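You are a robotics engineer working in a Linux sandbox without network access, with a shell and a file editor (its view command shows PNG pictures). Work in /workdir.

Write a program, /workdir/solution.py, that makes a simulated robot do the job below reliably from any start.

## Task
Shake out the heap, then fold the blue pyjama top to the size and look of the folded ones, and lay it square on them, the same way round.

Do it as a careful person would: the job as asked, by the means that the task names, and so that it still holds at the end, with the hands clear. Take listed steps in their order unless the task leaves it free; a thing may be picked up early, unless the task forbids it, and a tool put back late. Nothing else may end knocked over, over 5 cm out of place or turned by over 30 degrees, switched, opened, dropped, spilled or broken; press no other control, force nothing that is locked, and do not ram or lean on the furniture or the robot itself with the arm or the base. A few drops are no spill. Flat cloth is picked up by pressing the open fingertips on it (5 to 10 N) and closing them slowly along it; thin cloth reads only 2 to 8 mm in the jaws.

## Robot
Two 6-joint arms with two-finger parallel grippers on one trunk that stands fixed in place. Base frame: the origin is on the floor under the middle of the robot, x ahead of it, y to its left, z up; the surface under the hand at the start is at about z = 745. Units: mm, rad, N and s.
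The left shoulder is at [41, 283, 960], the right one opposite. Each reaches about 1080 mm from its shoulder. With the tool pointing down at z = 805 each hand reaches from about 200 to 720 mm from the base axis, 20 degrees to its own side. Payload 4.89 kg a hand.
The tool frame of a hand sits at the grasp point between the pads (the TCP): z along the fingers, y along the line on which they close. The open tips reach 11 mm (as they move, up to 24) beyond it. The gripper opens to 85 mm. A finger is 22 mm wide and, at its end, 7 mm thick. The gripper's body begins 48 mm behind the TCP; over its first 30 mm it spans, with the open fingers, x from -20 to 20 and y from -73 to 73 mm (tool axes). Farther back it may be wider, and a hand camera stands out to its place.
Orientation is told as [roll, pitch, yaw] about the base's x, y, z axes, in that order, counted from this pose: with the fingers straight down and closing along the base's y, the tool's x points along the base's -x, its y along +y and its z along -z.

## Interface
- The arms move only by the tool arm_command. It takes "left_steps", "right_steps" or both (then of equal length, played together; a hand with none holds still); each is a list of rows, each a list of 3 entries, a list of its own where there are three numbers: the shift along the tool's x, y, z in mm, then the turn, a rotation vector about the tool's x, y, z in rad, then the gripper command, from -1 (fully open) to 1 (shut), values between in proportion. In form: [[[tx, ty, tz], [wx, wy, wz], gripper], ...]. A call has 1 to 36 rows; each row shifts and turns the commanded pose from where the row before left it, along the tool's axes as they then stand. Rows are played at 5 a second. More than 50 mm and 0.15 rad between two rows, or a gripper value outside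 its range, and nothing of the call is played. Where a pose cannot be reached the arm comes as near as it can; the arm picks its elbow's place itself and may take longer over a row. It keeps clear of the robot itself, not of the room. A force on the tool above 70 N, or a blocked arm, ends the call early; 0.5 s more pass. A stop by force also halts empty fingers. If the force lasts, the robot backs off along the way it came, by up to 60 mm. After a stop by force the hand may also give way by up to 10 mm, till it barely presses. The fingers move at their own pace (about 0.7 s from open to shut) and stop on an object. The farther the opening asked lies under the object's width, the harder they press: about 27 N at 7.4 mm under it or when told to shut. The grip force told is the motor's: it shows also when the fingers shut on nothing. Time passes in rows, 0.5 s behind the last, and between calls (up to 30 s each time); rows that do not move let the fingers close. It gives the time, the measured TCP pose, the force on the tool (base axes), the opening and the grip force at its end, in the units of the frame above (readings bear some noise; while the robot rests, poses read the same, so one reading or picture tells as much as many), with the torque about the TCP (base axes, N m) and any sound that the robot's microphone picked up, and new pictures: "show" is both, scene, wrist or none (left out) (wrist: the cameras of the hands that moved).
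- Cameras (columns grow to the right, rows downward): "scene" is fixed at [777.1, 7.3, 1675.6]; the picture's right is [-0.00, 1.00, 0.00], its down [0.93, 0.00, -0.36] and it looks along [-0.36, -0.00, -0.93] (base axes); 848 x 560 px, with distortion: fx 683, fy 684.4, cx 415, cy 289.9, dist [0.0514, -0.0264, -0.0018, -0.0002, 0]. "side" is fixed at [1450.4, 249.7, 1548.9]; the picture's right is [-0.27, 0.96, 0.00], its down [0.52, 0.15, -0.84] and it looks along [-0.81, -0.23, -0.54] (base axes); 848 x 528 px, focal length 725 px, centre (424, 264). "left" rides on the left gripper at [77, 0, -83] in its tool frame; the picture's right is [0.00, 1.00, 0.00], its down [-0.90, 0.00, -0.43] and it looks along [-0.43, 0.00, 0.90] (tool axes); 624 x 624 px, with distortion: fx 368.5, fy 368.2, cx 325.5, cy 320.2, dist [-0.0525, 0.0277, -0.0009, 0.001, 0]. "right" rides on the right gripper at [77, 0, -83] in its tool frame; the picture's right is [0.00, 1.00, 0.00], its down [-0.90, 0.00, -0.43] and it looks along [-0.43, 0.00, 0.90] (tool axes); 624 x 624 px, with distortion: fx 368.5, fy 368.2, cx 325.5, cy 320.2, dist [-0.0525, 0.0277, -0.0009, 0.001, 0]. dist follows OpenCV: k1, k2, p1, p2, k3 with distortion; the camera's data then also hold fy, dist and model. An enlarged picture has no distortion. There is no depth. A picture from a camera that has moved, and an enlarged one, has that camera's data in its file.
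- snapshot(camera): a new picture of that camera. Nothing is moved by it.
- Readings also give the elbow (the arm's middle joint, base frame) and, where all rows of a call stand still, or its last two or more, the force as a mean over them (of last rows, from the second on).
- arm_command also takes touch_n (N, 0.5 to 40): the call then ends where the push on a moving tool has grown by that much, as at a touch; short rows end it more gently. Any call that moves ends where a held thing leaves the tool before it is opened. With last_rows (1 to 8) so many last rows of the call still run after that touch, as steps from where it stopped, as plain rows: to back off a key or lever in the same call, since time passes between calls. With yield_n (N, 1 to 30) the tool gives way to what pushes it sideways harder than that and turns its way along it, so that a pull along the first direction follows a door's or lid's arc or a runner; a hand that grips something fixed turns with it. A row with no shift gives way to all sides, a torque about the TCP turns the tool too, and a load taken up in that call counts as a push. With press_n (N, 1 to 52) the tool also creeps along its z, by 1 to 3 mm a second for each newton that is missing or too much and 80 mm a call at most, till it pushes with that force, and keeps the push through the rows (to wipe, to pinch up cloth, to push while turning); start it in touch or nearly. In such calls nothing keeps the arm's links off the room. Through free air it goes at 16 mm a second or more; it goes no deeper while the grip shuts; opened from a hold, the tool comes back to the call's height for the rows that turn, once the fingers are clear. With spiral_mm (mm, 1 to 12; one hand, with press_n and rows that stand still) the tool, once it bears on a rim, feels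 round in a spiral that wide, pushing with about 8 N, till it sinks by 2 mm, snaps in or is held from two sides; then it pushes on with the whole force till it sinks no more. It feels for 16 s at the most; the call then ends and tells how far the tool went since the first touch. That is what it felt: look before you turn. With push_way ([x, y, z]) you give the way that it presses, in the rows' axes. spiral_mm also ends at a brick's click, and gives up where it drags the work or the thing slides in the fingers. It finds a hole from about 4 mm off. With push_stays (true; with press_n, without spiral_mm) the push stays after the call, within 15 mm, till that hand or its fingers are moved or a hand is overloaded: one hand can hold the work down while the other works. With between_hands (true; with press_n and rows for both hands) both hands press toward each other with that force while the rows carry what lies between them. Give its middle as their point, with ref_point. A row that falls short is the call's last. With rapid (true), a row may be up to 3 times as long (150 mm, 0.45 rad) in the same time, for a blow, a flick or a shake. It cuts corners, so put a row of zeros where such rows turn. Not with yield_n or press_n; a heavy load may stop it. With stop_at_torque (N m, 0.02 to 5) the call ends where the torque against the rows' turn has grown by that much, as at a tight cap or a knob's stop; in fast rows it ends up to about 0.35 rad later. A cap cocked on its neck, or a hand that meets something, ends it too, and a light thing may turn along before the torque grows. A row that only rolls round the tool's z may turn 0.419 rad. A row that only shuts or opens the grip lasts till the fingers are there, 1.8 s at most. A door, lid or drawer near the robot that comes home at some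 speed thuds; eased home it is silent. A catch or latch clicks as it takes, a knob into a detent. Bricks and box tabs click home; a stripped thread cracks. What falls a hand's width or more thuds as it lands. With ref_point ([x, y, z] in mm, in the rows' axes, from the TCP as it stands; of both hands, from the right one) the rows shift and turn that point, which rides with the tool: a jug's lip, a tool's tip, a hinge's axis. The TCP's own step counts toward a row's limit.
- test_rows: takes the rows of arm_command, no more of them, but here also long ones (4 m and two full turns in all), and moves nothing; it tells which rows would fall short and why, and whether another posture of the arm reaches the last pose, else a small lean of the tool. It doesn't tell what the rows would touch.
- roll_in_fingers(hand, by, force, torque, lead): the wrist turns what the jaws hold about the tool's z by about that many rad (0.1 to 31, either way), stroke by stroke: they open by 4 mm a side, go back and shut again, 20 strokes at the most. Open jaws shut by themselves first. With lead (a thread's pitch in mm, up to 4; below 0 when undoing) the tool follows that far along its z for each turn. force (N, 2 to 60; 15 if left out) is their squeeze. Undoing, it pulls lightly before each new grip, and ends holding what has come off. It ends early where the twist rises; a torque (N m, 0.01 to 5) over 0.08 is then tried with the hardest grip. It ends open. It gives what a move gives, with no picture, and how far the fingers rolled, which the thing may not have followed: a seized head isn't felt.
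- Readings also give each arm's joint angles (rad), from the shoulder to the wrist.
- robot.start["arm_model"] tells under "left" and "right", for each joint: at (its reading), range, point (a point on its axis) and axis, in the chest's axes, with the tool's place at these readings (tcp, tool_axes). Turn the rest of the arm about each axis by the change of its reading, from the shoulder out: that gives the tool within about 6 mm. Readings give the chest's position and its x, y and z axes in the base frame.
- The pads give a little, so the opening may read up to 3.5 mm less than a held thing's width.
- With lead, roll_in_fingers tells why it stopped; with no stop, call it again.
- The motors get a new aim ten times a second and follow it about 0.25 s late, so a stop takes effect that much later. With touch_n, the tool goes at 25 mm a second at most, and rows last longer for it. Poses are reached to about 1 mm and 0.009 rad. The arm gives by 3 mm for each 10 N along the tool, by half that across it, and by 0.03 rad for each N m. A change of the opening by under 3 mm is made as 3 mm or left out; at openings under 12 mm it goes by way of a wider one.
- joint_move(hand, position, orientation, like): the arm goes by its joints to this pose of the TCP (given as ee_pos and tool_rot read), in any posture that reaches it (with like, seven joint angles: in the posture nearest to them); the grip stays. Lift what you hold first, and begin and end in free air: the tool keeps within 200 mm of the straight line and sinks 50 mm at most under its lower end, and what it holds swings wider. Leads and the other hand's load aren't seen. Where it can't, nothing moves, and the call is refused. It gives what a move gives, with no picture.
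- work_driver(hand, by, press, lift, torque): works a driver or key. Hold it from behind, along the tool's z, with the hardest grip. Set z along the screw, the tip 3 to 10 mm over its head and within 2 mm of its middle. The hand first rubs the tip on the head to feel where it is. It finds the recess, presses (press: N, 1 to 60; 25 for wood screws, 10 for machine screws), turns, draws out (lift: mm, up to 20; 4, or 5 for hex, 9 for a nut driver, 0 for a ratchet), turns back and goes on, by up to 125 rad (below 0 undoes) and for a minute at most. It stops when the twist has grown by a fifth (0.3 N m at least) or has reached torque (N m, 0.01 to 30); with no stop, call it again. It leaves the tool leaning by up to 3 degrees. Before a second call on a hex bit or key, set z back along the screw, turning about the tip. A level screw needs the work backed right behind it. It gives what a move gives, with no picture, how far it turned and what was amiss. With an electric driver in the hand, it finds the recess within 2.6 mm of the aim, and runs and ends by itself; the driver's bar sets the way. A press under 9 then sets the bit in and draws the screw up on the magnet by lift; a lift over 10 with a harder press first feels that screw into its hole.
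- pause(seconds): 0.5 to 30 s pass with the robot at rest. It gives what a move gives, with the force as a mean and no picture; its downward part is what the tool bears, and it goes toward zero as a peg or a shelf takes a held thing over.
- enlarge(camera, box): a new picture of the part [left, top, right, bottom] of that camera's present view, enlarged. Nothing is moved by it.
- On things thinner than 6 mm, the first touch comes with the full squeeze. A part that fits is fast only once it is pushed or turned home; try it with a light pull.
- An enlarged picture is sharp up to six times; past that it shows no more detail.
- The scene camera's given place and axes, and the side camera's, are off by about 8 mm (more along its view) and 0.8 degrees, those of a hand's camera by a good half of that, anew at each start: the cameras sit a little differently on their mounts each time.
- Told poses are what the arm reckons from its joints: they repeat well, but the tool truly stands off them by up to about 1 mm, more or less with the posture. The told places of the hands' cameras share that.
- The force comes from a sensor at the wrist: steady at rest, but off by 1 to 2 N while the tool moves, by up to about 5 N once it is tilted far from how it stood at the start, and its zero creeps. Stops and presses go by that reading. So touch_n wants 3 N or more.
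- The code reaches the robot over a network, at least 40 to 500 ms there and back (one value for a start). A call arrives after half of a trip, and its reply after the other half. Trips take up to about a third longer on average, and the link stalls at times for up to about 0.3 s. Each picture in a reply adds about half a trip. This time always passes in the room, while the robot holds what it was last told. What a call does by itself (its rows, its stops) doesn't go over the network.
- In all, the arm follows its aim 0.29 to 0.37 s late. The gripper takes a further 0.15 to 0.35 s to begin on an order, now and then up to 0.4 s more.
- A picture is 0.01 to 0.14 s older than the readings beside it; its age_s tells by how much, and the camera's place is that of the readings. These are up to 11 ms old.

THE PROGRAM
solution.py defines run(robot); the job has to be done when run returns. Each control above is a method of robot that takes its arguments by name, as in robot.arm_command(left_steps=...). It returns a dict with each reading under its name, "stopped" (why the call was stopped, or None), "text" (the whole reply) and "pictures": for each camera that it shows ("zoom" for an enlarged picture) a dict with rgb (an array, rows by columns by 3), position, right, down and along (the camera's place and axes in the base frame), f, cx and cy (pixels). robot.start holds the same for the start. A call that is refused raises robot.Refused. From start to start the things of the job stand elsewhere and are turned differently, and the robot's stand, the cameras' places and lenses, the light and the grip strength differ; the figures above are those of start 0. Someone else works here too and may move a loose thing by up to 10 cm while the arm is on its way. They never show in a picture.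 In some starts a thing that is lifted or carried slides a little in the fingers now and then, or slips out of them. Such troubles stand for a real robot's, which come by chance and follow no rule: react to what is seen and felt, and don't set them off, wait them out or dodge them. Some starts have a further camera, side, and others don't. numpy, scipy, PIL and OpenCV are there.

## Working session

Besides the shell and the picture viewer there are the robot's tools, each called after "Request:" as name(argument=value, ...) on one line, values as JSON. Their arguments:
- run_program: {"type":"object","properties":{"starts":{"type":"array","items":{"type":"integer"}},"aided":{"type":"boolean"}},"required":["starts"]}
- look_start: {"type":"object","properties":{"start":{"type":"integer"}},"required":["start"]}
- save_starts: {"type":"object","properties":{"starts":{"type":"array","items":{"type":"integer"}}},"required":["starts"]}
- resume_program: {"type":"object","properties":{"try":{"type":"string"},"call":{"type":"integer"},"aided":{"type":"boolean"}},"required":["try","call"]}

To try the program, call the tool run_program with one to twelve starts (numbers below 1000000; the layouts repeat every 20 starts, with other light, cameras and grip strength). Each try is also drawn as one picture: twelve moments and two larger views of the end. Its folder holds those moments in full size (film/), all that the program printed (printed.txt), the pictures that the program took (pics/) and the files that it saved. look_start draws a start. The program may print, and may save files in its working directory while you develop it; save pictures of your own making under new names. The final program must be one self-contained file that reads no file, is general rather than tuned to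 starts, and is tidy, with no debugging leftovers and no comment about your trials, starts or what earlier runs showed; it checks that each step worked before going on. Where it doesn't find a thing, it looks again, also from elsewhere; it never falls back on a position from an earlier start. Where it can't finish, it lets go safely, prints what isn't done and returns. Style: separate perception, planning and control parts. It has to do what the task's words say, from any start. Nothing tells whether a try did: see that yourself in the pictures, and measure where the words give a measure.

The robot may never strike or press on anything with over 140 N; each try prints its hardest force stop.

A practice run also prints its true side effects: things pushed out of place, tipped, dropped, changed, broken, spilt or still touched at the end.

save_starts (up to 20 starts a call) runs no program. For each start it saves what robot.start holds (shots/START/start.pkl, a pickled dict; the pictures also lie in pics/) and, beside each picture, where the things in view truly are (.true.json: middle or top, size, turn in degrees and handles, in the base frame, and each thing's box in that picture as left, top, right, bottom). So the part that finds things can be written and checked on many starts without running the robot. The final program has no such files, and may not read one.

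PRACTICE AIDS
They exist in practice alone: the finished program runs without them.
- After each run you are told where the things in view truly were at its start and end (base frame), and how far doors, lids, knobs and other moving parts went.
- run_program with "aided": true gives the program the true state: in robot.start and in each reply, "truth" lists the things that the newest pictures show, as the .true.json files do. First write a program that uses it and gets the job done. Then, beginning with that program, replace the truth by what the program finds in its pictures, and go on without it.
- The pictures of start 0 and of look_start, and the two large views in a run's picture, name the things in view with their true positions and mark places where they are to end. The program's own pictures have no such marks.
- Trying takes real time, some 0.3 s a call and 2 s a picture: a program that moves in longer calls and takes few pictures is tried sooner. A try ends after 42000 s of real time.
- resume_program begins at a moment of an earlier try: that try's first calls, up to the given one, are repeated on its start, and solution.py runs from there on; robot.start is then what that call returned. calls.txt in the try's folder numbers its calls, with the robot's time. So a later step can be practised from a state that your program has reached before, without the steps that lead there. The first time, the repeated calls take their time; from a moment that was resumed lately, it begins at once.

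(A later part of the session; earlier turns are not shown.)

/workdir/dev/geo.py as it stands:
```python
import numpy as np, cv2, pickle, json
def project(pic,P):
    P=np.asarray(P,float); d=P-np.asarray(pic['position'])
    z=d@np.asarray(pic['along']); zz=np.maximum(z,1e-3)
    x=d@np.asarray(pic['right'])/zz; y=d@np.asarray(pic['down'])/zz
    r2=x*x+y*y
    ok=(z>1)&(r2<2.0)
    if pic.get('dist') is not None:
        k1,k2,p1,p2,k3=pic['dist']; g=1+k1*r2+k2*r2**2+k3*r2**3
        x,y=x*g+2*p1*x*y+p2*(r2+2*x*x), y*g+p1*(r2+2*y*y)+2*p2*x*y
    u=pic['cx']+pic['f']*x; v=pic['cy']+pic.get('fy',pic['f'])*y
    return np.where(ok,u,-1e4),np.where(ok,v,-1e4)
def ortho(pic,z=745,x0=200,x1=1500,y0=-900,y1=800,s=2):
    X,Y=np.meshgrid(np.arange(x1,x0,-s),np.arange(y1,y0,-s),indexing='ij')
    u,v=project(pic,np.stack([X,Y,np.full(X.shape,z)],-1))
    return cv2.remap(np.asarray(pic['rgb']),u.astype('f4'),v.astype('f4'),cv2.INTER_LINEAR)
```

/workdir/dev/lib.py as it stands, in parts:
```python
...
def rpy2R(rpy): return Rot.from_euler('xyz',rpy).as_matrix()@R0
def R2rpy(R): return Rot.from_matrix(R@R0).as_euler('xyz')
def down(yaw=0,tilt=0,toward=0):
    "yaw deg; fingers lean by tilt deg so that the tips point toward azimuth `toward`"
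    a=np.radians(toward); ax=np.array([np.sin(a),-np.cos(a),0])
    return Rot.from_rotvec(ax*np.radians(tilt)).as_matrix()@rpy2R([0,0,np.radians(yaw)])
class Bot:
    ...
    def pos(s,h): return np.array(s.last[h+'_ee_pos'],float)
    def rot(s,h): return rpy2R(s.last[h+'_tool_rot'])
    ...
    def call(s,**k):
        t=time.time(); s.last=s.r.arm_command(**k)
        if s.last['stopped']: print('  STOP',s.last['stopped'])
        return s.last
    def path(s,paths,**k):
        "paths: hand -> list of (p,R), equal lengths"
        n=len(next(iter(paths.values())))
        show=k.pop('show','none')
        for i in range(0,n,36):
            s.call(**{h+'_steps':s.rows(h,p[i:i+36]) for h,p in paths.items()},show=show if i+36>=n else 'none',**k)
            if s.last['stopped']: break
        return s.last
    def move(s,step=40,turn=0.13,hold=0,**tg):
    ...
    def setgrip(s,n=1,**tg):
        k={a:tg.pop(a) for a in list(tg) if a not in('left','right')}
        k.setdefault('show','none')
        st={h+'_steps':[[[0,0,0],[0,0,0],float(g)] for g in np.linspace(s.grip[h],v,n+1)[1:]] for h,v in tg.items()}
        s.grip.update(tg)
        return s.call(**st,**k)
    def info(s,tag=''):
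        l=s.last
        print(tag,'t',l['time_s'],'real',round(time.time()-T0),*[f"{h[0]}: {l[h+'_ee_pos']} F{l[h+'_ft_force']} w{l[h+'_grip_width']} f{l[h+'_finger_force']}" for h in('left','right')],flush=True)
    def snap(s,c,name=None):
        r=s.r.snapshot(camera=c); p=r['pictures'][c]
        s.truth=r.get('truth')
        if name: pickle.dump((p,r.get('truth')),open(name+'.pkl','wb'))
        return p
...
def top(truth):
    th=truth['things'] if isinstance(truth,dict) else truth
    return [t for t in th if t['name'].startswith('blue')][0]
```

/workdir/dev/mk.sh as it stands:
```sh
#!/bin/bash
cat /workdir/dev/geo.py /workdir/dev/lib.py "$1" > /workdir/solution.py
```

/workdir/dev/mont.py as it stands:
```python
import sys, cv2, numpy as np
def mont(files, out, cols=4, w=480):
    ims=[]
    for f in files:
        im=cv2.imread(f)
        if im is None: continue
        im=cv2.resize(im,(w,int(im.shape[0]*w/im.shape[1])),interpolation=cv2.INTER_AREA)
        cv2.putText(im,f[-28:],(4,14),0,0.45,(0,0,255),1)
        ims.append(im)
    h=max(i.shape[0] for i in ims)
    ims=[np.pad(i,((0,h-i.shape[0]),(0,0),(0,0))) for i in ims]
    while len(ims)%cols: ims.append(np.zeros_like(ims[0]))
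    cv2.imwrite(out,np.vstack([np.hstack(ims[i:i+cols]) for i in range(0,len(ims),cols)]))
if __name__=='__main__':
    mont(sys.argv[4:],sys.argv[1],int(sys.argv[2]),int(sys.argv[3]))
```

```bash
cd /workdir; cat >> dev/lib.py <<'E'
BASE={'left':np.array([60.,420.]),'right':np.array([60.,-420.])}
SG={'left':1,'right':-1}
def stretch_of(h,p,R):
    z=R[:,2]; W=np.asarray(p,float)-242*z; d=W[:2]-BASE[h]; D=np.linalg.norm(d)
    a=np.arctan2(d[1],d[0])+SG[h]*np.arcsin(min(1,134/D))
    e=np.array([np.cos(a),np.sin(a),0]); n=np.array([-np.sin(a),np.cos(a),0])
    w=np.cross(z,n); w/=np.linalg.norm(w)
    W1=W-100*w
    return np.hypot((W1[:2]-BASE[h])@e[:2],W1[2]-960)
def radial(h,p):
    d=np.asarray(p[:2],float)-BASE[h]
    return np.degrees(np.arctan2(d[1],d[0])+SG[h]*np.arcsin(134/np.linalg.norm(d)))
def fit(h,p,yaw,lim=800,t0=0):
    az=radial(h,p)
    for t in range(t0,100,2):
        R=down(yaw,t,az)
        if stretch_of(h,p,R)<=lim: return (np.array(p,float),R)
    print('  no reach',h,p)
    t=min(range(0,100,2),key=lambda t:stretch_of(h,p,down(yaw,t,az)))
    return (np.array(p,float),down(yaw,t,az))
def g_of(w): return 1-2*w/85
TZ=745.
def pinch(b,tg,opening=40,force=7,n=4,wait=4,jig=0.0,z0=36):
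    "tg: hand -> (xy, R)"
    for h in tg: b.grip[h]=g_of(opening)
    b.move(step=49,turn=.145,**{h:[(np.r_[xy,TZ+24]-R[:,2]*90,R),(np.r_[xy,TZ+24]-R[:,2]*(z0-24),R)] for h,(xy,R) in tg.items()}); b.info('  over')
    gs=[g_of(opening)]*wait+list(np.linspace(g_of(opening),1,n+1)[1:])+[1]
    b.call(**{h+'_steps':[[[jig*(-1)**i,0,0],[0,0,0],float(g)] for i,g in enumerate(gs)] for h in tg},press_n=force,show='wrist')
    for h in tg: b.grip[h]=1
    b.info('  pinched')
def shake(b,hands,vec,n=2,settle=3):
    vec=np.array(vec,float)
    seq=[vec,vec*0]*n+[vec*0]*settle
    b.path({h:[(b.pos(h)+v,b.rot(h)) for v in seq] for h in hands},rapid=True); b.info('  shaken')
def tell(b,tag,cams=('side',)):
    for c in cams: b.snap(c)
    try:
        t=top(b.truth); print(tag,'own',t['own_corners'],'neck',t['neck'],'open',t['lies_open'],'topz',t['top_z'],flush=True)
    except Exception as e: t=None; print(tag,'not in view')
    return t
def survey(b,name,hands=('left','right')):
    b.move(step=49,turn=.145,**{h:((600,SG[h]*150,1300),down(0,14,0)) for h in hands},hold=1,show='wrist'); b.info('survey')
    pickle.dump(b.last,open(name+'.pkl','wb'))
    t=top(b.last['truth']); print(name,'own',t['own_corners'],'neck',t['neck'],'open',t['lies_open'],'topz',t['top_z'],flush=True)
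    return t
def release(b,hands,up=70):
    b.setgrip(**{h:g_of(40) for h in hands})
    b.move(**{h:(b.pos(h)+[0,0,up],None) for h in hands})
def startno(): return int(os.getcwd().split('start')[-1].split('_')[0])
E
cat > dev/e3.py <<'E'
def pose_at(h,xy,close_az):
    "closing direction azimuth; tilt only if needed"
    yaw=(close_az-90+90)%180-90
    p=np.r_[xy[:2],TZ+24]
    if stretch_of(h,p,down(yaw))<805: return down(yaw)
    return fit(h,p,radial(h,p),805)[1]
def drag_lay(b,h,length):
    s=SG[h]
    b.move(step=49,turn=.145,**{h:fit(h,(840,-s*100,TZ+length+30),radial(h,(840,0)))})
    b.move(step=45,turn=.145,**{h:[fit(h,(840,s*(-100+d*0.95),max(TZ+60,TZ+length+30-d)),radial(h,(840,0))) for d in np.linspace(0,length*0.95,5)[1:]]}); b.info('  laid')
def run(robot):
    b=Bot(robot); k=startno()
    t=top(robot.start['truth']); oc=np.array(t['own_corners']); c=np.array(t['centre'])
    def inward(p,c,d): v=(c-p)[:2]; return p[:2]+v/np.linalg.norm(v)*d, np.degrees(np.arctan2(v[1],v[0]))
    if k in (0,7,2):
        # both sleeve ends at once
        L,Rr=(oc[2],oc[3]) if oc[2][1]>oc[3][1] else (oc[3],oc[2])
        print(L,Rr)
        par={0:dict(opening=40,n=4),7:dict(opening=30,n=6,jig=0.5),2:dict(opening=40,n=1)}[k]
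        pl,al=inward(L,c,15); pr,ar=inward(Rr,c,15)
        pinch(b,{'right':(pr,pose_at('right',pr,90))},**par)
        b.move(right=(b.pos('right')+[0,-60,40],None)); t=tell(b,'one'); oc=np.array(t['own_corners'])
        L=oc[2] if oc[2][1]>oc[3][1] else oc[3]
        pl,al=inward(L,np.array(t['centre']),15)
        pinch(b,{'left':(pl,pose_at('left',pl,60))},**par)
        b.move(step=49,turn=.145,left=fit('left',(820,100,1000),0),right=fit('right',(820,-260,1000),0)); b.info('lift')
        b.move(step=49,turn=.145,left=fit('left',(850,200,1280),0,780),right=fit('right',(850,-200,1280),0,780)); b.info('lift'); tell(b,'hang')
        for i in range(14):
            b.move(left=(b.pos('left')+[0,12,0],None),right=(b.pos('right')+[0,-12,0],None),hold=1); b.info('  stretch')
            f=b.last['right_ft_force'][1]-b.last['left_ft_force'][1]
            if i==0: f0=f
            if f-f0>5: break
        tell(b,'taut',('side','left'))
        shake(b,('left','right'),(0,0,-100)); tell(b,'shaken')
        yl,yr=b.pos('left')[1]-6,b.pos('right')[1]+6
        b.move(step=45,turn=.145,left=[fit('left',(x,yl,z),0) for x,z in[(1020,1230),(1040,1130),(780,TZ+45)]],right=[fit('right',(x,yr,z),0) for x,z in[(1020,1230),(1040,1130),(780,TZ+45)]]); b.info('laid'); tell(b,'laid')
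        release(b,('left','right')); survey(b,'flat')
        for h in('left','right'): pickle.dump(robot.enlarge(camera=h,box=[112,40,512,440])['pictures']['zoom'],open('z'+h+'.pkl','wb'))
        return
    # lowest point route
    h,o='right','left'
    if k==3:
        b.move(step=49,right=[((c[0],c[1],900),down()),((c[0],c[1],830),down())]); b.setgrip(right=1); b.info('shut')
    else:
        P=oc[np.argmax(np.linalg.norm((oc-c)[:,:2],axis=1))]; p,a=inward(P,c,15)
        pinch(b,{h:(p,pose_at(h,p,a+90))},opening=40,n=3)
    for it in range(3):
        b.move(step=49,turn=.145,**{h:[fit(h,b.pos(h)+[0,0,150],radial(h,b.pos(h))),fit(h,(830,0,1430),radial(h,(840,0)),790)]}); b.info('hang'); t=tell(b,'hang')
        shake(b,(h,),(0,0,-120) if k!=5 else (0,SG[h]*100,0)); t=tell(b,'shaken')
        oc=np.array(t['own_corners']); i=int(np.argmin(oc[:,2])); length=b.pos(h)[2]-oc[i,2]
        drag_lay(b,h,length)
        t=survey(b,f'lay{it}',(o,)); oc=np.array(t['own_corners']); p,a=inward(oc[i],b.pos(h),18)
        if it==0: release(b,(h,)); b.move(step=49,**{h:((600,SG[h]*400,1100),down())})
        pinch(b,{o:(p,pose_at(o,p,a+90))},opening=40,n=3)
        if it==1: break
        h,o=o,h
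    d=np.linalg.norm((b.pos('left')-b.pos('right'))[:2])/2; print('half span',d)
    b.move(step=49,turn=.145,left=fit('left',(850,d,1200),0,780),right=fit('right',(850,-d,1200),0,780)); b.info('lift'); tell(b,'hang')
    for i in range(8):
        b.move(left=(b.pos('left')+[0,12,0],None),right=(b.pos('right')+[0,-12,0],None),hold=1); b.info('  stretch')
        f=b.last['right_ft_force'][1]-b.last['left_ft_force'][1]
        if i==0: f0=f
        if f-f0>5: break
    shake(b,('left','right'),(0,0,-100)); tell(b,'shaken')
    yl,yr=b.pos('left')[1]-6,b.pos('right')[1]+6
    b.move(step=45,turn=.145,left=[fit('left',(x,yl,z),0) for x,z in[(1020,1130),(1040,1050),(790,TZ+45)]],right=[fit('right',(x,yr,z),0) for x,z in[(1020,1130),(1040,1050),(790,TZ+45)]]); b.info('laid'); tell(b,'laid')
    release(b,('left','right')); survey(b,'diag')
    for h in('left','right'): pickle.dump(robot.enlarge(camera=h,box=[112,40,512,440])['pictures']['zoom'],open('z'+h+'.pkl','wb'))
E
cat > dev/fake.py <<'E'
"kinematic stand-in for the robot: catches program errors and rows out of limits"
import sys,os,pickle,json,numpy as np,copy
sys.path.insert(0,'/workdir/dev')
import lib
from lib import Rot
class Fake:
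    class Refused(Exception): pass
    def __init__(s,k):
        s.start=pickle.load(open(f'/workdir/shots/{k}/start.pkl','rb')); s.start['truth']=json.load(open(f'/workdir/shots/{k}/pics/000_side.true.json'))['things']
        s.st=dict(s.start); s.n=0
    def arm_command(s,left_steps=None,right_steps=None,rapid=False,**k):
        s.st=dict(s.st); s.n+=1
        if left_steps and right_steps: assert len(left_steps)==len(right_steps)
        for h,rows in(('left',left_steps),('right',right_steps)):
            if not rows: continue
            assert 1<=len(rows)<=36
            p=np.array(s.st[h+'_ee_pos']); R=lib.rpy2R(s.st[h+'_tool_rot']); worst=0
            for t,w,g in rows:
                f=3 if rapid else 1
                assert np.linalg.norm(t)<=50*f and np.linalg.norm(w)<=.15*f and -1<=g<=1,(t,w,g)
                p=p+R@t; R=R@Rot.from_rotvec(w).as_matrix(); worst=max(worst,lib.stretch_of(h,p,R))
            if worst>814: print('   !! reach',h,round(worst),p.round())
            s.st[h+'_ee_pos']=p.round(1).tolist(); s.st[h+'_tool_rot']=lib.R2rpy(R).tolist()
        s.st['time_s']=round(s.st['time_s']+.2*len(left_steps or right_steps)+.75,1)
        return s.st
    def snapshot(s,camera): return s.st
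    def enlarge(s,camera,box): return {'pictures':{'zoom':s.st['pictures'][camera]}}
if __name__=='__main__':
    for k in map(int,sys.argv[1:]):
        os.makedirs(f'/tmp/f_start{k}',exist_ok=True); os.chdir(f'/tmp/f_start{k}')
        g={}; exec(open('/workdir/solution.py').read(),g); r=Fake(k); g['run'](r); print('== end',k,r.st['time_s'],r.n)
E
dev/mk.sh dev/e3.py; python3 dev/fake.py 0 7 2 3 5 1 | grep -E "reach|==|Error|short"
```

```text
== end 0 43.6 26
== end 7 44.0 26
== end 2 42.0 26
== end 3 72.0 33
== end 5 75.2 33
== end 1 75.5 33
```

Request:
run_program(starts=[0,7,2,3,5,1], aided=true)

```text
start 0: the program ran to its end; ended at 39 s after 22 calls; force stops 0; side effects: none; picture: runs/004_start0/film.png
truly, at the start (base frame, mm): blue pyjama top middle [728.0, -218.0, 777.0], its own corners (two of the hem, then the upper outer ends) [[799.0, -268.0, 747.0], [731.0, -227.0, 746.0], [764.0, -114.0, 746.0], [716.0, -311.0, 746.0]], the middle of its top edge [684.0, -135.0, 747.0], 20% lying open; folded pyjama top middle [519.0, 32.0, 776.0], turned 129.0 degrees; folded pyjama top middle [511.0, 32.0, 755.0], turned 126.0 degrees
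truly, at the end (base frame, mm): blue pyjama top middle [848.0, -6.0, 755.0], its own corners (two of the hem, then the upper outer ends) [[1015.0, -181.0, 747.0], [1000.0, 140.0, 757.0], [776.0, 227.0, 755.0], [814.0, -207.0, 746.0]], the middle of its top edge [833.0, 28.0, 747.0], 61% lying open
716. -311.  746.]
  over t 2.4 real 30 l: [515.5, 219.8, 1122.1] F[-0.3, -0.7, 0.6] w85.2 f0.1 r: [718.4, -296.9, 781.2] F[0.0, -0.3, 1.8] w39.6 f0.0
  pinched t 7.1 real 217 l: [515.3, 219.9, 1122.1] F[-0.2, -0.8, 0.5] w85.2 f0.0 r: [718.1, -296.2, 776.7] F[0.3, 0.3, 6.6] w3.2 f26.6
one own [[813.0, -270.0, 747.0], [736.0, -251.0, 747.0], [714.0, -142.0, 746.0], [713.0, -387.0, 746.0]] neck [659.0, -206.0, 747.0] open 0.24 topz 826.0
  over t 12.6 real 388 l: [714.0, -157.6, 781.5] F[-0.6, -0.2, 1.5] w40.0 f0.1 r: [718.1, -356.0, 813.9] F[-0.1, 0.1, 0.2] w3.2 f26.9
  pinched t 18.5 real 585 l: [714.1, -158.2, 771.1] F[-0.9, -0.8, 6.4] w3.2 f17.7 r: [718.0, -356.0, 813.9] F[-0.1, 0.2, 0.3] w3.2 f26.9
lift t 20.9 real 656 l: [820.2, 98.1, 999.3] F[-0.2, -8.3, 0.7] w3.6 f18.3 r: [821.3, -256.1, 1000.2] F[-0.3, 7.4, -0.1] w3.6 f27.1
lift t 23.0 real 716 l: [850.0, 199.9, 1278.7] F[-2.6, -5.1, 0.8] w3.6 f17.2 r: [850.6, -200.6, 1279.0] F[0.7, 2.9, -1.9] w3.2 f26.6
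hang own [[902.0, -186.0, 989.0], [894.0, 127.0, 1001.0], [856.0, 199.0, 1259.0], [883.0, -218.0, 1186.0]] neck [876.0, -15.0, 1180.0] open 0.2 topz 1288.0
  stretch t 24.2 real 751 l: [850.0, 210.3, 1280.7] F[-2.2, -9.9, 0.6] w3.6 f18.4 r: [849.8, -210.3, 1280.1] F[0.8, 7.8, -1.8] w3.2 f27.0
  stretch t 25.4 real 780 l: [848.9, 219.7, 1280.3] F[-2.4, -14.3, 1.1] w4.4 f20.0 r: [849.4, -220.4, 1280.2] F[0.8, 12.9, -1.5] w3.2 f27.0
taut own [[901.0, -171.0, 999.0], [908.0, 115.0, 1022.0], [856.0, 219.0, 1260.0], [882.0, -227.0, 1184.0]] neck [881.0, -12.0, 1203.0] open 0.2 topz 1290.0
  shaken t 27.7 real 846 l: [849.1, 219.9, 1279.9] F[-2.3, -14.2, 0.6] w4.4 f19.4 r: [849.4, -220.5, 1280.3] F[0.5, 12.1, -1.7] w3.2 f27.0
shaken own [[893.0, -168.0, 996.0], [914.0, 116.0, 1027.0], [856.0, 219.0, 1260.0], [874.0, -229.0, 1177.0]] neck [882.0, -11.0, 1205.0] open 0.21 topz 1279.0
  short right 6 [ 781.2 -220.8  790.1] [ 780.  -214.5  790. ]
laid t 32.0 real 954 l: [780.8, 217.4, 790.8] F[-0.9, -12.5, 1.3] w4.4 f20.2 r: [781.2, -220.8, 790.1] F[0.8, 12.5, 1.1] w3.2 f26.8
laid own [[1021.0, -182.0, 747.0], [984.0, 133.0, 757.0], [777.0, 218.0, 769.0], [830.0, -236.0, 746.0]] neck [832.0, -18.0, 748.0] open 0.59 topz 791.0
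survey t 39.0 real 1045 l: [599.8, 150.2, 1299.7] F[-0.7, -1.1, 0.7] w40.0 f0.1 r: [600.3, -150.6, 1301.2] F[0.2, -0.4, -1.0] w40.4 f0.1
flat own [[1015.0, -181.0, 747.0], [1000.0, 140.0, 757.0], [776.0, 227.0, 755.0], [814.0, -207.0, 746.0]] neck [833.0, 28.0, 747.0] open 0.61 topz 785.0

start 7: the program ran to its end; ended at 62 s after 34 calls; force stops 0; side effects: pyjama top on the floor; picture: runs/004_start7/film.png
truly, at the start (base frame, mm): blue pyjama top middle [728.0, -218.0, 777.0], its own corners (two of the hem, then the upper outer ends) [[799.0, -268.0, 747.0], [731.0, -227.0, 746.0], [764.0, -114.0, 746.0], [716.0, -311.0, 746.0]], the middle of its top edge [684.0, -135.0, 747.0], 20% lying open; folded pyjama top middle [566.0, 38.0, 776.0], turned 147.0 degrees; folded pyjama top middle [558.0, 36.0, 755.0], turned 145.0 degrees
truly, at the end (base frame, mm): 
, 1280.0] F[-1.6, -1.3, 1.2] w3.3 f26.1 r: [850.7, -248.0, 1280.3] F[0.3, -1.2, 2.2] w0.0 f20.7
  stretch t 38.0 real 1031 l: [849.6, 262.0, 1279.8] F[-1.4, -1.2, 0.7] w3.3 f26.1 r: [851.0, -261.3, 1280.2] F[0.5, -1.1, 1.2] w0.0 f20.5
  stretch t 39.2 real 1050 l: [850.1, 273.4, 1280.0] F[-1.7, -1.2, 0.6] w3.3 f25.6 r: [850.6, -272.8, 1280.4] F[0.7, -0.1, 2.0] w0.0 f20.9
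  stretch t 40.3 real 1066 l: [849.5, 285.9, 1279.6] F[-1.3, -1.1, 1.3] w3.3 f26.1 r: [851.1, -284.8, 1280.1] F[-0.4, -0.4, 2.1] w0.0 f21.2
  stretch t 41.5 real 1082 l: [849.9, 297.6, 1280.2] F[-1.5, -1.4, 0.7] w3.3 f25.9 r: [850.7, -296.5, 1279.8] F[0.1, -0.6, 2.1] w0.0 f21.0
  stretch t 42.6 real 1100 l: [849.6, 309.9, 1279.6] F[-1.6, -2.2, 0.6] w3.3 f26.0 r: [851.0, -308.9, 1280.2] F[0.1, -0.7, 1.9] w0.0 f20.7
  stretch t 43.8 real 1117 l: [849.8, 321.5, 1279.6] F[-1.7, -1.3, 0.6] w3.3 f26.1 r: [850.7, -320.5, 1280.0] F[-0.5, -0.3, 3.0] w0.0 f21.0
  stretch t 45.0 real 1133 l: [849.8, 334.1, 1279.8] F[-1.9, -1.5, 0.7] w3.3 f25.9 r: [851.0, -332.7, 1279.6] F[-0.1, -0.2, 2.5] w0.0 f20.9
  stretch t 46.1 real 1150 l: [849.7, 345.6, 1279.7] F[-1.6, -1.6, 0.8] w3.3 f25.5 r: [850.7, -345.2, 1279.7] F[0.2, -0.3, 2.2] w0.0 f21.4
  stretch t 47.3 real 1168 l: [850.0, 358.0, 1280.4] F[-1.5, -1.5, 0.9] w3.3 f25.7 r: [851.1, -357.2, 1280.2] F[0.5, -0.1, 1.9] w0.0 f20.9
  stretch t 48.5 real 1187 l: [849.9, 369.6, 1280.0] F[-1.7, -1.6, 0.8] w3.3 f25.3 r: [850.3, -369.0, 1280.5] F[0.2, -0.1, 2.4] w0.0 f21.2
taut own [[858.0, 355.0, 753.0], [817.0, 410.0, 924.0], [850.0, 369.0, 1251.0], [874.0, 397.0, 801.0]] neck [886.0, 311.0, 1041.0] open 0.09 topz 1271.0
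  shaken t 50.9 real 1231 l: [849.9, 369.8, 1280.0] F[-1.7, -1.9, 0.5] w3.3 f26.4 r: [850.2, -369.2, 1280.2] F[0.4, -1.3, 2.9] w0.0 f21.2
shaken own [[859.0, 350.0, 760.0], [821.0, 404.0, 923.0], [850.0, 369.0, 1251.0], [878.0, 382.0, 803.0]] neck [878.0, 306.0, 1042.0] open 0.09 topz 1270.0
laid t 55.3 real 1309 l: [779.6, 365.1, 789.9] F[0.4, -0.6, 0.2] w3.3 f25.8 r: [780.7, -362.9, 789.9] F[-0.2, -0.3, -0.6] w0.0 f21.1
laid own [[1041.0, 420.0, 492.0], [1004.0, 441.0, 726.0], [767.0, 366.0, 764.0], [964.0, 504.0, 511.0]] neck [996.0, 454.0, 755.0] open 0.22 topz 775.0
survey t 61.3 real 1362 l: [599.0, 150.5, 1300.0] F[-1.1, -1.0, 0.2] w40.3 f0.1 r: [602.3, -149.0, 1299.9] F[-0.3, 0.0, 0.3] w39.9 f0.0
flat own [[1028.0, 482.0, 1.0], [1010.0, 331.0, 2.0], [1148.0, 467.0, 13.0], [876.0, 522.0, 1.0]] neck [1053.0, 542.0, 3.0] open 0.29 topz 74.0

start 2: the program ran to its end; ended at 41 s after 22 calls; force stops 0; side effects: none; picture: runs/004_start2/film.png
truly, at the start (base frame, mm): blue pyjama top middle [743.0, -206.0, 777.0], its own corners (two of the hem, then the upper outer ends) [[672.0, -156.0, 747.0], [740.0, -198.0, 746.0], [707.0, -310.0, 746.0], [755.0, -113.0, 746.0]], the middle of its top edge [786.0, -289.0, 747.0], 21% lying open; folded pyjama top middle [544.0, 21.0, 776.0], turned 143.0 degrees; folded pyjama top middle [536.0, 20.0, 755.0], turned 140.0 degrees
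truly, at the end (base frame, mm): blue pyjama top middle [819.0, 50.0, 756.0], its own corners (two of the hem, then the upper outer ends) [[966.0, 158.0, 747.0], [926.0, -115.0, 754.0], [833.0, -147.0, 746.0], [790.0, 248.0, 746.0]], the middle of its top edge [825.0, 22.0, 751.0], 51% lying open
-295.9, 781.0] F[0.3, -0.4, 0.1] w40.0 f0.1
  pinched t 9.3 real 243 l: [627.0, 300.2, 1041.5] F[-0.1, 0.1, 0.5] w85.2 f0.1 r: [712.5, -296.0, 772.4] F[0.3, -1.2, 7.4] w4.3 f14.8
one own [[672.0, -158.0, 747.0], [739.0, -217.0, 746.0], [710.0, -357.0, 783.0], [756.0, -115.0, 746.0]] neck [791.0, -308.0, 747.0] open 0.25 topz 839.0
  over t 14.0 real 366 l: [753.7, -129.8, 781.2] F[0.3, -0.1, 0.6] w40.4 f0.0 r: [712.0, -356.2, 809.9] F[-0.2, 0.1, -0.5] w4.0 f13.6
  pinched t 17.8 real 499 l: [754.3, -130.4, 772.8] F[-0.1, -0.4, 6.8] w4.8 f45.2 r: [711.8, -356.1, 810.0] F[-0.3, 0.1, -0.6] w4.0 f13.2
lift t 20.3 real 583 l: [820.1, 99.7, 997.4] F[-0.3, -1.6, 0.1] w4.8 f44.8 r: [819.9, -259.5, 999.2] F[-0.1, 1.4, -0.7] w4.3 f14.0
lift t 23.2 real 665 l: [848.8, 198.1, 1279.8] F[1.0, -8.9, 0.2] w4.8 f44.3 r: [849.2, -197.6, 1280.7] F[1.0, 6.3, -2.0] w3.6 f45.1
hang own [[843.0, 154.0, 996.0], [853.0, -130.0, 1018.0], [859.0, -196.0, 1256.0], [859.0, 198.0, 1254.0]] neck [890.0, 21.0, 1190.0] open 0.17 topz 1297.0
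  stretch t 24.6 real 707 l: [848.9, 207.3, 1280.5] F[0.8, -15.6, -0.4] w5.2 f44.5 r: [848.7, -206.5, 1281.7] F[1.2, 13.0, -1.6] w3.6 f44.3
  stretch t 25.8 real 743 l: [848.3, 215.6, 1280.7] F[0.7, -23.3, 0.3] w5.2 f45.0 r: [848.4, -215.4, 1281.4] F[1.2, 21.6, -2.0] w4.3 f45.0
taut own [[844.0, 153.0, 1010.0], [842.0, -112.0, 1028.0], [859.0, -213.0, 1257.0], [858.0, 215.0, 1254.0]] neck [884.0, 16.0, 1205.0] open 0.18 topz 1289.0
  shaken t 28.4 real 820 l: [848.3, 215.5, 1280.3] F[1.0, -22.9, 0.0] w5.2 f44.6 r: [848.4, -215.8, 1281.2] F[1.2, 21.0, -2.4] w4.3 f44.6
shaken own [[842.0, 153.0, 1009.0], [842.0, -114.0, 1028.0], [859.0, -214.0, 1257.0], [858.0, 215.0, 1254.0]] neck [881.0, 16.0, 1204.0] open 0.18 topz 1288.0
  short left 7 [781.3 216.7 791.6] [780.  209.5 790. ]
laid t 32.8 real 953 l: [781.3, 216.7, 791.6] F[0.3, -23.2, 0.4] w5.2 f45.1 r: [780.4, -214.3, 790.7] F[0.5, 22.8, 0.2] w4.3 f44.7
laid own [[954.0, 148.0, 747.0], [926.0, -113.0, 747.0], [778.0, -214.0, 764.0], [778.0, 218.0, 763.0]] neck [822.0, 10.0, 754.0] open 0.49 topz 789.0
  short left 13 [780.3 224.3 859.2] [780.3 211.1 861.8]
  short right 14 [ 780.5 -221.9  858.9] [ 780.  -208.1  861.5]
survey t 40.2 real 1064 l: [598.7, 148.5, 1298.6] F[0.4, -0.6, 0.0] w40.0 f0.0 r: [599.3, -149.0, 1299.8] F[0.6, -0.9, -0.8] w39.6 f0.2
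flat own [[966.0, 158.0, 747.0], [926.0, -115.0, 754.0], [833.0, -147.0, 746.0], [790.0, 248.0, 746.0]] neck [825.0, 22.0, 751.0] open 0.51 topz 788.0

start 3: the program ran to its end; ended at 82 s after 36 calls; force stops 0; side effects: none; picture: runs/004_start3/film.png
truly, at the start (base frame, mm): blue pyjama top middle [727.0, -224.0, 777.0], its own corners (two of the hem, then the upper outer ends) [[690.0, -248.0, 746.0], [711.0, -199.0, 747.0], [799.0, -135.0, 746.0], [739.0, -289.0, 746.0]], the middle of its top edge [754.0, -201.0, 789.0], 20% lying open; folded pyjama top middle [594.0, -14.0, 776.0], turned 147.0 degrees; folded pyjama top middle [586.0, -16.0, 755.0], turned 144.0 degrees
truly, at the end (base frame, mm): blue pyjama top middle [829.0, 0.0, 758.0], its own corners (two of the hem, then the upper outer ends) [[783.0, 177.0, 750.0], [838.0, 163.0, 752.0], [788.0, -177.0, 784.0], [1019.0, 13.0, 754.0]], the middle of its top edge [854.0, -179.0, 747.0], 44% lying open
, 1149.0]] neck [877.0, -69.0, 1073.0] open 0.11 topz 1441.0
  shaken t 45.8 real 1043 l: [832.7, 1.0, 1427.2] F[-0.3, -0.6, 0.3] w5.9 f8.8 r: [600.6, -400.3, 1099.3] F[-0.2, 0.6, 0.3] w40.3 f0.0
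shaken own [[846.0, 0.0, 1388.0], [856.0, 42.0, 1356.0], [927.0, -47.0, 1120.0], [875.0, 14.0, 1146.0]] neck [871.0, -70.0, 1071.0] open 0.1 topz 1441.0
  laid t 51.6 real 1149 l: [838.8, 179.2, 806.6] F[-0.8, -0.8, 1.4] w5.3 f23.4 r: [600.4, -400.1, 1099.5] F[0.0, 1.0, 0.9] w40.3 f0.1
survey t 54.0 real 1201 l: [838.8, 179.3, 806.5] F[-0.9, -1.1, 1.1] w5.3 f23.5 r: [600.0, -150.4, 1299.7] F[-0.2, 0.9, 0.0] w40.3 f0.1
lay1 own [[814.0, 191.0, 775.0], [815.0, 164.0, 747.0], [910.0, -131.0, 762.0], [870.0, -50.0, 746.0]] neck [839.0, -133.0, 747.0] open 0.31 topz 804.0
  over t 57.4 real 1278 l: [838.8, 179.2, 806.6] F[-0.3, -0.6, 1.4] w5.3 f23.4 r: [905.2, -111.2, 781.6] F[-0.8, 0.6, 0.4] w40.3 f0.0
  pinched t 63.0 real 1422 l: [838.7, 179.1, 806.7] F[-0.3, -0.4, 1.2] w5.3 f24.1 r: [906.2, -110.9, 772.7] F[0.7, 0.5, 6.5] w4.5 f23.9
half span 148.87599705795424
lift t 66.0 real 1499 l: [850.9, 146.4, 1199.2] F[-1.3, -1.9, 1.2] w5.3 f23.9 r: [852.5, -148.9, 1197.1] F[1.1, 2.3, -0.6] w4.5 f24.0
hang own [[837.0, 148.0, 1161.0], [859.0, 154.0, 1094.0], [881.0, -147.0, 1184.0], [903.0, 24.0, 931.0]] neck [909.0, -143.0, 1093.0] open 0.21 topz 1201.0
  stretch t 67.5 real 1541 l: [851.4, 158.2, 1199.3] F[-1.5, -4.2, 0.5] w5.6 f24.3 r: [852.8, -159.8, 1196.4] F[1.6, 5.8, -0.1] w4.5 f23.2
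  stretch t 68.6 real 1572 l: [851.4, 168.4, 1199.6] F[-2.0, -8.8, 0.7] w5.6 f23.8 r: [852.6, -170.1, 1197.6] F[2.0, 9.3, 0.8] w5.3 f23.9
  shaken t 70.8 real 1635 l: [850.5, 168.4, 1199.5] F[-1.7, -7.7, 1.1] w5.6 f23.9 r: [852.3, -170.6, 1196.8] F[2.6, 8.7, 0.0] w5.3 f23.8
shaken own [[837.0, 169.0, 1161.0], [862.0, 155.0, 1096.0], [881.0, -169.0, 1183.0], [884.0, 29.0, 931.0]] neck [905.0, -155.0, 1091.0] open 0.2 topz 1200.0
laid t 75.0 real 1752 l: [791.1, 164.4, 791.9] F[-0.4, -6.3, 2.7] w5.6 f23.9 r: [791.3, -166.6, 790.8] F[1.0, 6.3, 0.5] w4.8 f23.4
laid own [[766.0, 167.0, 760.0], [828.0, 170.0, 752.0], [814.0, -166.0, 768.0], [1020.0, 13.0, 754.0]] neck [858.0, -183.0, 747.0] open 0.43 topz 797.0
survey t 81.5 real 1848 l: [598.6, 148.7, 1299.6] F[0.0, -0.3, 1.3] w40.3 f0.0 r: [599.1, -149.0, 1300.5] F[0.9, 1.4, -0.5] w39.5 f0.1
diag own [[783.0, 177.0, 750.0], [838.0, 163.0, 752.0], [788.0, -177.0, 784.0], [1019.0, 13.0, 754.0]] neck [854.0, -179.0, 747.0] open 0.44 topz 803.0

start 5: the program ran to its end; ended at 103 s after 36 calls; force stops 0; side effects: none; picture: runs/004_start5/film.png
truly, at the start (base frame, mm): blue pyjama top middle [779.0, -236.0, 777.0], its own corners (two of the hem, then the upper outer ends) [[816.0, -212.0, 746.0], [795.0, -260.0, 747.0], [707.0, -324.0, 746.0], [767.0, -170.0, 746.0]], the middle of its top edge [752.0, -259.0, 789.0], 19% lying open; folded pyjama top middle [597.0, -40.0, 776.0], turned 135.0 degrees; folded pyjama top middle [589.0, -40.0, 755.0], turned 132.0 degrees
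truly, at the end (base frame, mm): blue pyjama top middle [819.0, 71.0, 759.0], its own corners (two of the hem, then the upper outer ends) [[808.0, 187.0, 765.0], [992.0, 76.0, 749.0], [764.0, -180.0, 755.0], [867.0, 128.0, 788.0]], the middle of its top edge [853.0, 17.0, 757.0], 42% lying open
0], [863.0, -83.0, 1430.0]] neck [839.0, -36.0, 1216.0] open 0.09 topz 1477.0
  shaken t 59.6 real 1289 l: [830.1, 0.3, 1426.3] F[1.8, -1.2, 0.8] w6.3 f12.3 r: [600.7, -399.8, 1100.2] F[-0.1, 0.5, 0.9] w40.3 f0.0
shaken own [[868.0, -11.0, 1424.0], [890.0, -46.0, 1160.0], [801.0, -7.0, 1030.0], [812.0, -57.0, 1403.0]] neck [831.0, -33.0, 1215.0] open 0.09 topz 1473.0
  laid t 65.6 real 1435 l: [840.8, 258.2, 804.1] F[0.3, -0.7, 0.1] w6.3 f12.5 r: [600.7, -399.7, 1100.4] F[-0.6, 0.8, 0.4] w40.3 f0.1
survey t 68.2 real 1511 l: [840.8, 257.7, 804.4] F[0.5, -0.7, -0.1] w6.3 f12.6 r: [600.7, -149.5, 1298.8] F[0.1, -0.1, 1.6] w40.3 f0.1
lay1 own [[860.0, 253.0, 769.0], [866.0, 50.0, 747.0], [749.0, -61.0, 754.0], [875.0, 187.0, 797.0]] neck [774.0, 97.0, 781.0] open 0.29 topz 811.0
  over t 71.8 real 1619 l: [840.9, 257.7, 804.4] F[0.5, -0.8, 0.5] w6.3 f12.9 r: [753.8, -42.8, 781.4] F[0.0, 0.8, 1.3] w40.3 f0.2
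  pinched t 81.2 real 1898 l: [840.7, 257.7, 804.5] F[0.2, -0.3, 0.7] w6.3 f12.7 r: [753.8, -42.5, 773.8] F[-1.3, 1.3, 7.4] w4.3 f4.9
half span 156.26231951433462
lift t 84.4 real 1987 l: [849.8, 155.8, 1199.8] F[1.3, -0.5, 0.1] w6.3 f13.0 r: [849.0, -155.5, 1197.8] F[-0.7, 0.4, 1.4] w2.0 f41.5
hang own [[880.0, 156.0, 1173.0], [885.0, 56.0, 930.0], [836.0, -159.0, 1169.0], [926.0, 106.0, 1156.0]] neck [901.0, -2.0, 1093.0] open 0.19 topz 1218.0
  stretch t 86.3 real 2035 l: [849.5, 168.0, 1199.7] F[1.1, -2.4, 0.7] w6.3 f13.7 r: [848.9, -167.7, 1197.2] F[-0.8, 2.3, 1.0] w2.0 f42.1
  stretch t 87.7 real 2070 l: [849.8, 178.5, 1199.8] F[1.0, -4.8, 0.8] w6.9 f15.3 r: [847.9, -178.4, 1198.4] F[-0.8, 5.0, 1.8] w2.3 f41.8
  shaken t 90.1 real 2125 l: [849.5, 178.7, 1199.9] F[1.8, -4.4, 0.8] w6.9 f14.9 r: [847.9, -178.2, 1198.3] F[-1.1, 5.3, 1.3] w2.3 f42.0
shaken own [[880.0, 178.0, 1173.0], [886.0, 50.0, 945.0], [838.0, -183.0, 1169.0], [931.0, 134.0, 1155.0]] neck [901.0, -3.0, 1123.0] open 0.19 topz 1218.0
laid t 94.9 real 2242 l: [788.9, 174.7, 791.9] F[1.3, -3.2, 2.1] w6.3 f14.3 r: [790.1, -174.7, 790.3] F[-0.2, 3.9, 1.1] w2.0 f41.4
laid own [[810.0, 176.0, 758.0], [997.0, 78.0, 748.0], [771.0, -181.0, 766.0], [851.0, 124.0, 797.0]] neck [858.0, 4.0, 753.0] open 0.38 topz 810.0
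survey t 101.9 real 2344 l: [600.1, 149.7, 1299.7] F[0.9, 0.2, 0.8] w40.3 f0.0 r: [599.8, -148.7, 1299.9] F[-0.1, 0.2, 0.9] w40.3 f0.0
diag own [[808.0, 187.0, 765.0], [992.0, 76.0, 749.0], [764.0, -180.0, 755.0], [867.0, 128.0, 788.0]] neck [853.0, 17.0, 757.0] open 0.42 topz 805.0

start 1: the program ran to its end; ended at 96 s after 42 calls; force stops 0; side effects: none; picture: runs/004_start1/film.png
truly, at the start (base frame, mm): blue pyjama top middle [743.0, -206.0, 777.0], its own corners (two of the hem, then the upper outer ends) [[672.0, -156.0, 747.0], [740.0, -198.0, 746.0], [707.0, -310.0, 746.0], [755.0, -114.0, 746.0]], the middle of its top edge [786.0, -289.0, 747.0], 21% lying open; folded pyjama top middle [581.0, -45.0, 776.0], turned 123.0 degrees; folded pyjama top middle [573.0, -43.0, 755.0], turned 120.0 degrees
truly, at the end (base frame, mm): blue pyjama top middle [988.0, -226.0, 767.0], its own corners (two of the hem, then the upper outer ends) [[956.0, -262.0, 746.0], [1022.0, -247.0, 765.0], [772.0, -230.0, 746.0], [1059.0, -219.0, 746.0]], the middle of its top edge [989.0, -224.0, 757.0], 28% lying open
 204.7, 806.6] F[-0.3, -0.4, 0.5] w7.2 f7.3 r: [793.2, -82.5, 771.5] F[-0.3, 0.6, 6.2] w4.4 f41.0
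half span 145.44610685748862
lift t 71.9 real 1638 l: [849.5, 145.6, 1198.9] F[0.4, -0.8, -0.2] w7.2 f6.8 r: [849.4, -142.3, 1196.4] F[0.0, 0.4, 0.4] w4.0 f40.7
hang own [[838.0, 156.0, 1015.0], [868.0, 120.0, 1083.0], [837.0, -139.0, 1166.0], [873.0, 172.0, 1084.0]] neck [813.0, 49.0, 1112.0] open 0.21 topz 1205.0
  stretch t 73.5 real 1681 l: [849.8, 156.9, 1199.1] F[0.9, -3.8, 0.5] w7.2 f7.2 r: [848.8, -153.1, 1197.0] F[-0.2, 3.7, -0.1] w4.0 f40.8
  STOP stopped in row 2 (left hand): the held thing left the tool; the commanded pose is now the measured one
  stretch t 74.8 real 1714 l: [849.9, 170.1, 1199.5] F[1.1, 0.0, 0.8] w0.0 f18.3 r: [849.1, -166.6, 1197.0] F[-0.2, 0.2, 0.7] w4.0 f41.0
  stretch t 76.0 real 1740 l: [849.6, 182.0, 1199.6] F[0.9, -0.3, 0.8] w0.0 f30.5 r: [848.6, -178.5, 1197.6] F[0.0, -0.2, 0.0] w4.0 f41.0
  stretch t 77.3 real 1767 l: [849.6, 193.9, 1199.1] F[0.5, -0.1, 0.7] w0.0 f30.8 r: [848.7, -190.7, 1197.1] F[-0.2, 0.5, 0.5] w4.0 f40.9
  stretch t 78.5 real 1790 l: [849.9, 206.0, 1199.6] F[0.4, -0.6, 0.3] w0.0 f30.6 r: [848.7, -202.3, 1197.1] F[0.2, 0.0, 0.3] w4.0 f40.6
  stretch t 79.8 real 1810 l: [849.7, 218.0, 1199.5] F[0.4, -0.1, 0.2] w0.0 f30.8 r: [849.1, -214.2, 1196.9] F[-0.6, 0.5, 0.1] w4.0 f41.0
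  stretch t 81.0 real 1829 l: [849.7, 229.9, 1199.0] F[0.6, -0.7, 0.4] w0.0 f30.5 r: [849.3, -226.3, 1197.5] F[0.0, -0.2, 0.6] w4.0 f41.4
  stretch t 82.2 real 1849 l: [849.6, 241.6, 1199.3] F[1.0, -0.2, 0.3] w0.0 f31.3 r: [849.2, -239.0, 1197.0] F[0.0, 0.3, 0.4] w4.0 f40.6
  shaken t 84.5 real 1890 l: [849.5, 241.7, 1199.8] F[0.6, -0.2, 0.6] w0.0 f30.2 r: [849.0, -238.8, 1197.4] F[-0.1, -0.4, 0.4] w4.0 f40.8
shaken own [[884.0, -276.0, 748.0], [822.0, -246.0, 901.0], [837.0, -236.0, 1166.0], [912.0, -183.0, 773.0]] neck [820.0, -245.0, 995.0] open 0.1 topz 1203.0
laid t 88.9 real 1981 l: [789.6, 236.5, 789.8] F[0.3, -0.1, 0.6] w0.0 f30.1 r: [790.4, -232.3, 789.6] F[0.6, 0.1, 0.5] w4.0 f40.8
laid own [[956.0, -262.0, 746.0], [1021.0, -247.0, 765.0], [768.0, -231.0, 765.0], [1059.0, -219.0, 746.0]] neck [988.0, -224.0, 757.0] open 0.26 topz 824.0
survey t 95.1 real 2035 l: [601.1, 149.2, 1300.6] F[0.4, 0.1, 0.1] w40.0 f0.2 r: [601.0, -148.3, 1300.1] F[0.3, -0.5, 0.5] w40.0 f0.0
diag own [[956.0, -262.0, 746.0], [1022.0, -247.0, 765.0], [772.0, -230.0, 746.0], [1059.0, -219.0, 746.0]] neck [989.0, -224.0, 757.0] open 0.28 topz 824.0
```

```bash
cd /workdir; ls runs; ls runs/004_start0/pics | grep png | tr '\n' ' '; echo; ls runs/004_start2/pics | grep png| tr '\n' ' '; python3 dev/mont.py /tmp/a.jpg 4 480 $(ls runs/004_start0/pics/*.png | grep -v 000_ ) $(ls runs/004_start2/pics/*.png | grep -v 000_ | tail -6)
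```

```text
002_start0
003_start0
003_start1
003_start10
003_start11
003_start2
003_start3
003_start4
003_start5
003_start6
003_start7
003_start8
003_start9
004_start0
004_start1
004_start2
004_start3
004_start5
004_start7
000_left.png 000_right.png 000_scene.png 000_side.png 002_right.png 005_side.png 008_left.png 012_side.png 016_side.png 017_left.png 019_side.png 022_side.png 025_left.png 025_right.png 027_zoom.png 028_zoom.png 
000_left.png 000_right.png 000_scene.png 000_side.png 002_right.png 005_side.png 007_left.png 012_side.png 015_side.png 016_left.png 019_side.png 021_side.png 025_left.png 025_right.png 026_zoom.png 027_zoom.png 
```

View /tmp/a.jpg

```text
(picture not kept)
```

```bash
cd /workdir; for k in 3 5 1; do echo == $k; head -c 3800 runs/004_start$k/printed.txt | grep -E "^(hang own|shaken own|lay|  pinched|shut|  STOP)" | sed -E 's/\.0([],])/\1/g' | cut -c1-190; done; cat runs/004_start5/calls.txt | head -12; python3 dev/mont.py /tmp/a.jpg 5 380 $(for k in 3 5 1; do ls runs/004_start$k/pics/*.png | grep -v 000_ | grep -v side | head -8;  ls runs/004_start$k/pics/*side.png | sed -n '3p;5p'; done)
```

```text
== 3
shut t 6.6 real 157 l: [525, 195.8, 1111.8] F[-1.2, -0.7, 0.5] w85.1 f0.0 r: [726.9, -224.6, 830.1] F[-0.5, 0.6, 0.9] w6.7 f15.5
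hang own [[885, -40, 1107], [911, 52, 1123], [866, 75, 1279], [941, 11, 1259]] neck [854, 36, 1413] open 0.1 topz 1447.0
shaken own [[877, -40, 1103], [908, 43, 1115], [863, 69, 1271], [929, 9, 1254]] neck [855, 35, 1413] open 0.1 topz 1447.0
lay0 own [[838, 58, 747], [930, 80, 750], [804, -61, 777], [911, -63, 766]] neck [843, -164, 778] open 0.3 topz 812.0
  pinched t 38.3 real 878 l: [838.8, 41.1, 773.9] F[0.3, -1.7, 6.7] w6.7 f11.1 r: [600.6, -400.4, 1099.2] F[0.4, 1.2, 0] w40.3 f0.1
hang own [[846, 1, 1389], [865, 56, 1365], [934, -48, 1126], [881, 18, 1149]] neck [877, -69, 1073] open 0.11 topz 1441.0
shaken own [[846, 0, 1388], [856, 42, 1356], [927, -47, 1120], [875, 14, 1146]] neck [871, -70, 1071] open 0.1 topz 1441.0
lay1 own [[814, 191, 775], [815, 164, 747], [910, -131, 762], [870, -50, 746]] neck [839, -133, 747] open 0.31 topz 804.0
  pinched t 63.0 real 1422 l: [838.7, 179.1, 806.7] F[-0.3, -0.4, 1.2] w5.3 f24.1 r: [906.2, -110.9, 772.7] F[0.7, 0.5, 6.5] w4.5 f23.9
hang own [[837, 148, 1161], [859, 154, 1094], [881, -147, 1184], [903, 24, 931]] neck [909, -143, 1093] open 0.21 topz 1201.0
shaken own [[837, 169, 1161], [862, 155, 1096], [881, -169, 1183], [884, 29, 931]] neck [905, -155, 1091] open 0.2 topz 1200.0
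== 5
  pinched t 15.5 real 358 l: [531.3, 176.8, 1095.3] F[0.1, 0.1, 0] w85.1 f0.0 r: [716.8, -312.4, 773.7] F[0.6, 0.1, 7.2] w5.0 f7.6
hang own [[869, -34, 983], [816, 64, 1130], [840, 13, 1388], [912, -5, 1038]] neck [879, -62, 1278] open 0.1 topz 1442.0
shaken own [[855, -31, 980], [820, 73, 1130], [840, 13, 1389], [899, 5, 1036]] neck [880, -60, 1277] open 0.1 topz 1442.0
lay0 own [[849, 39, 746], [833, -60, 747], [816, -305, 777], [909, 72, 750]] neck [881, -172, 747] open 0.31 topz 809.0
  pinched t 50.8 real 1079 l: [848.9, 20.6, 778.4] F[-0.8, 0.1, 7] w7.3 f15.5 r: [600.5, -399.9, 1100.5] F[-0.6, 0.2, 0.8] w40.3 f0.0
hang own [[868, -11, 1425], [917, -55, 1171], [817, 18, 1032], [863, -83, 1430]] neck [839, -36, 1216] open 0.09 topz 1477.0
shaken own [[868, -11, 1424], [890, -46, 1160], [801, -7, 1030], [812, -57, 1403]] neck [831, -33, 1215] open 0.09 topz 1473.0
lay1 own [[860, 253, 769], [866, 50, 747], [749, -61, 754], [875, 187, 797]] neck [774, 97, 781] open 0.29 topz 811.0
  pinched t 81.2 real 1898 l: [840.7, 257.7, 804.5] F[0.2, -0.3, 0.7] w6.3 f12.7 r: [753.8, -42.5, 773.8] F[-1.3, 1.3, 7.4] w4.3 f4.9
hang own [[880, 156, 1173], [885, 56, 930], [836, -159, 1169], [926, 106, 1156]] neck [901, -2, 1093] open 0.19 topz 1218.0
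shaken own [[880, 178, 1173], [886, 50, 945], [838, -183, 1169], [931, 134, 1155]] neck [901, -3, 1123] open 0.19 topz 1218.0
== 1
  pinched t 11.7 real 254 l: [527.7, 188.6, 1119.9] F[0, -0.3, 0.2] w85.2 f0.0 r: [712.6, -296.3, 772.7] F[1.1, -0.7, 7.2] w4.0 f7.7
hang own [[822, -37, 972], [938, -21, 1131], [839, 13, 1400], [882, 78, 1005]] neck [806, 79, 1240] open 0.11 topz 1436.0
shaken own [[860, -65, 972], [938, -11, 1132], [840, 13, 1400], [865, 62, 1001]] neck [807, 58, 1234] open 0.11 topz 1436.0
lay0 own [[885, 12, 747], [857, -61, 747], [821, -309, 778], [874, 127, 759]] neck [785, -105, 747] open 0.37 topz 796.0
  pinched t 45.8 real 989 l: [882.7, -5.5, 779.4] F[1, -0.4, 7.6] w8.4 f12.5 r: [599.1, -399.5, 1099.9] F[0.4, -0.7, -0.3] w40.4 f0.1
hang own [[848, 24, 1257], [845, -10, 1335], [886, -50, 1094], [878, 52, 1316]] neck [784, -48, 1309] open 0.12 topz 1425.0
shaken own [[837, 21, 1251], [842, -11, 1334], [867, -50, 1090], [873, 46, 1311]] neck [781, -51, 1311] open 0.11 topz 1424.0
lay1 own [[777, 146, 748], [802, 163, 747], [791, -100, 746], [833, 202, 748]] neck [739, 132, 771] open 0.29 topz 810.0
  pinched t 68.8 real 1540 l: [839.4, 204.7, 806.6] F[-0.3, -0.4, 0.5] w7.2 f7.3 r: [793.2, -82.5, 771.5] F[-0.3, 0.6, 6.2] w4.4 f41.0
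hang own [[838, 156, 1015], [868, 120, 1083], [837, -139, 1166], [873, 172, 1084]] neck [813, 49, 1112] open 0.21 topz 1205.0
  STOP stopped in row 2 (left hand): the held thing left the tool; the commanded pose is now the measured one
1 2.7 s arm_command
2 15.5 s arm_command
3 20.8 s arm_command
4 21.1 s snapshot
5 23.7 s arm_command
6 24.0 s snapshot
7 26.2 s arm_command
8 30.4 s arm_command
9 32.6 s arm_command
10 34.5 s arm_command
11 36.0 s arm_command
12 38.6 s arm_command
```

View /tmp/a.jpg

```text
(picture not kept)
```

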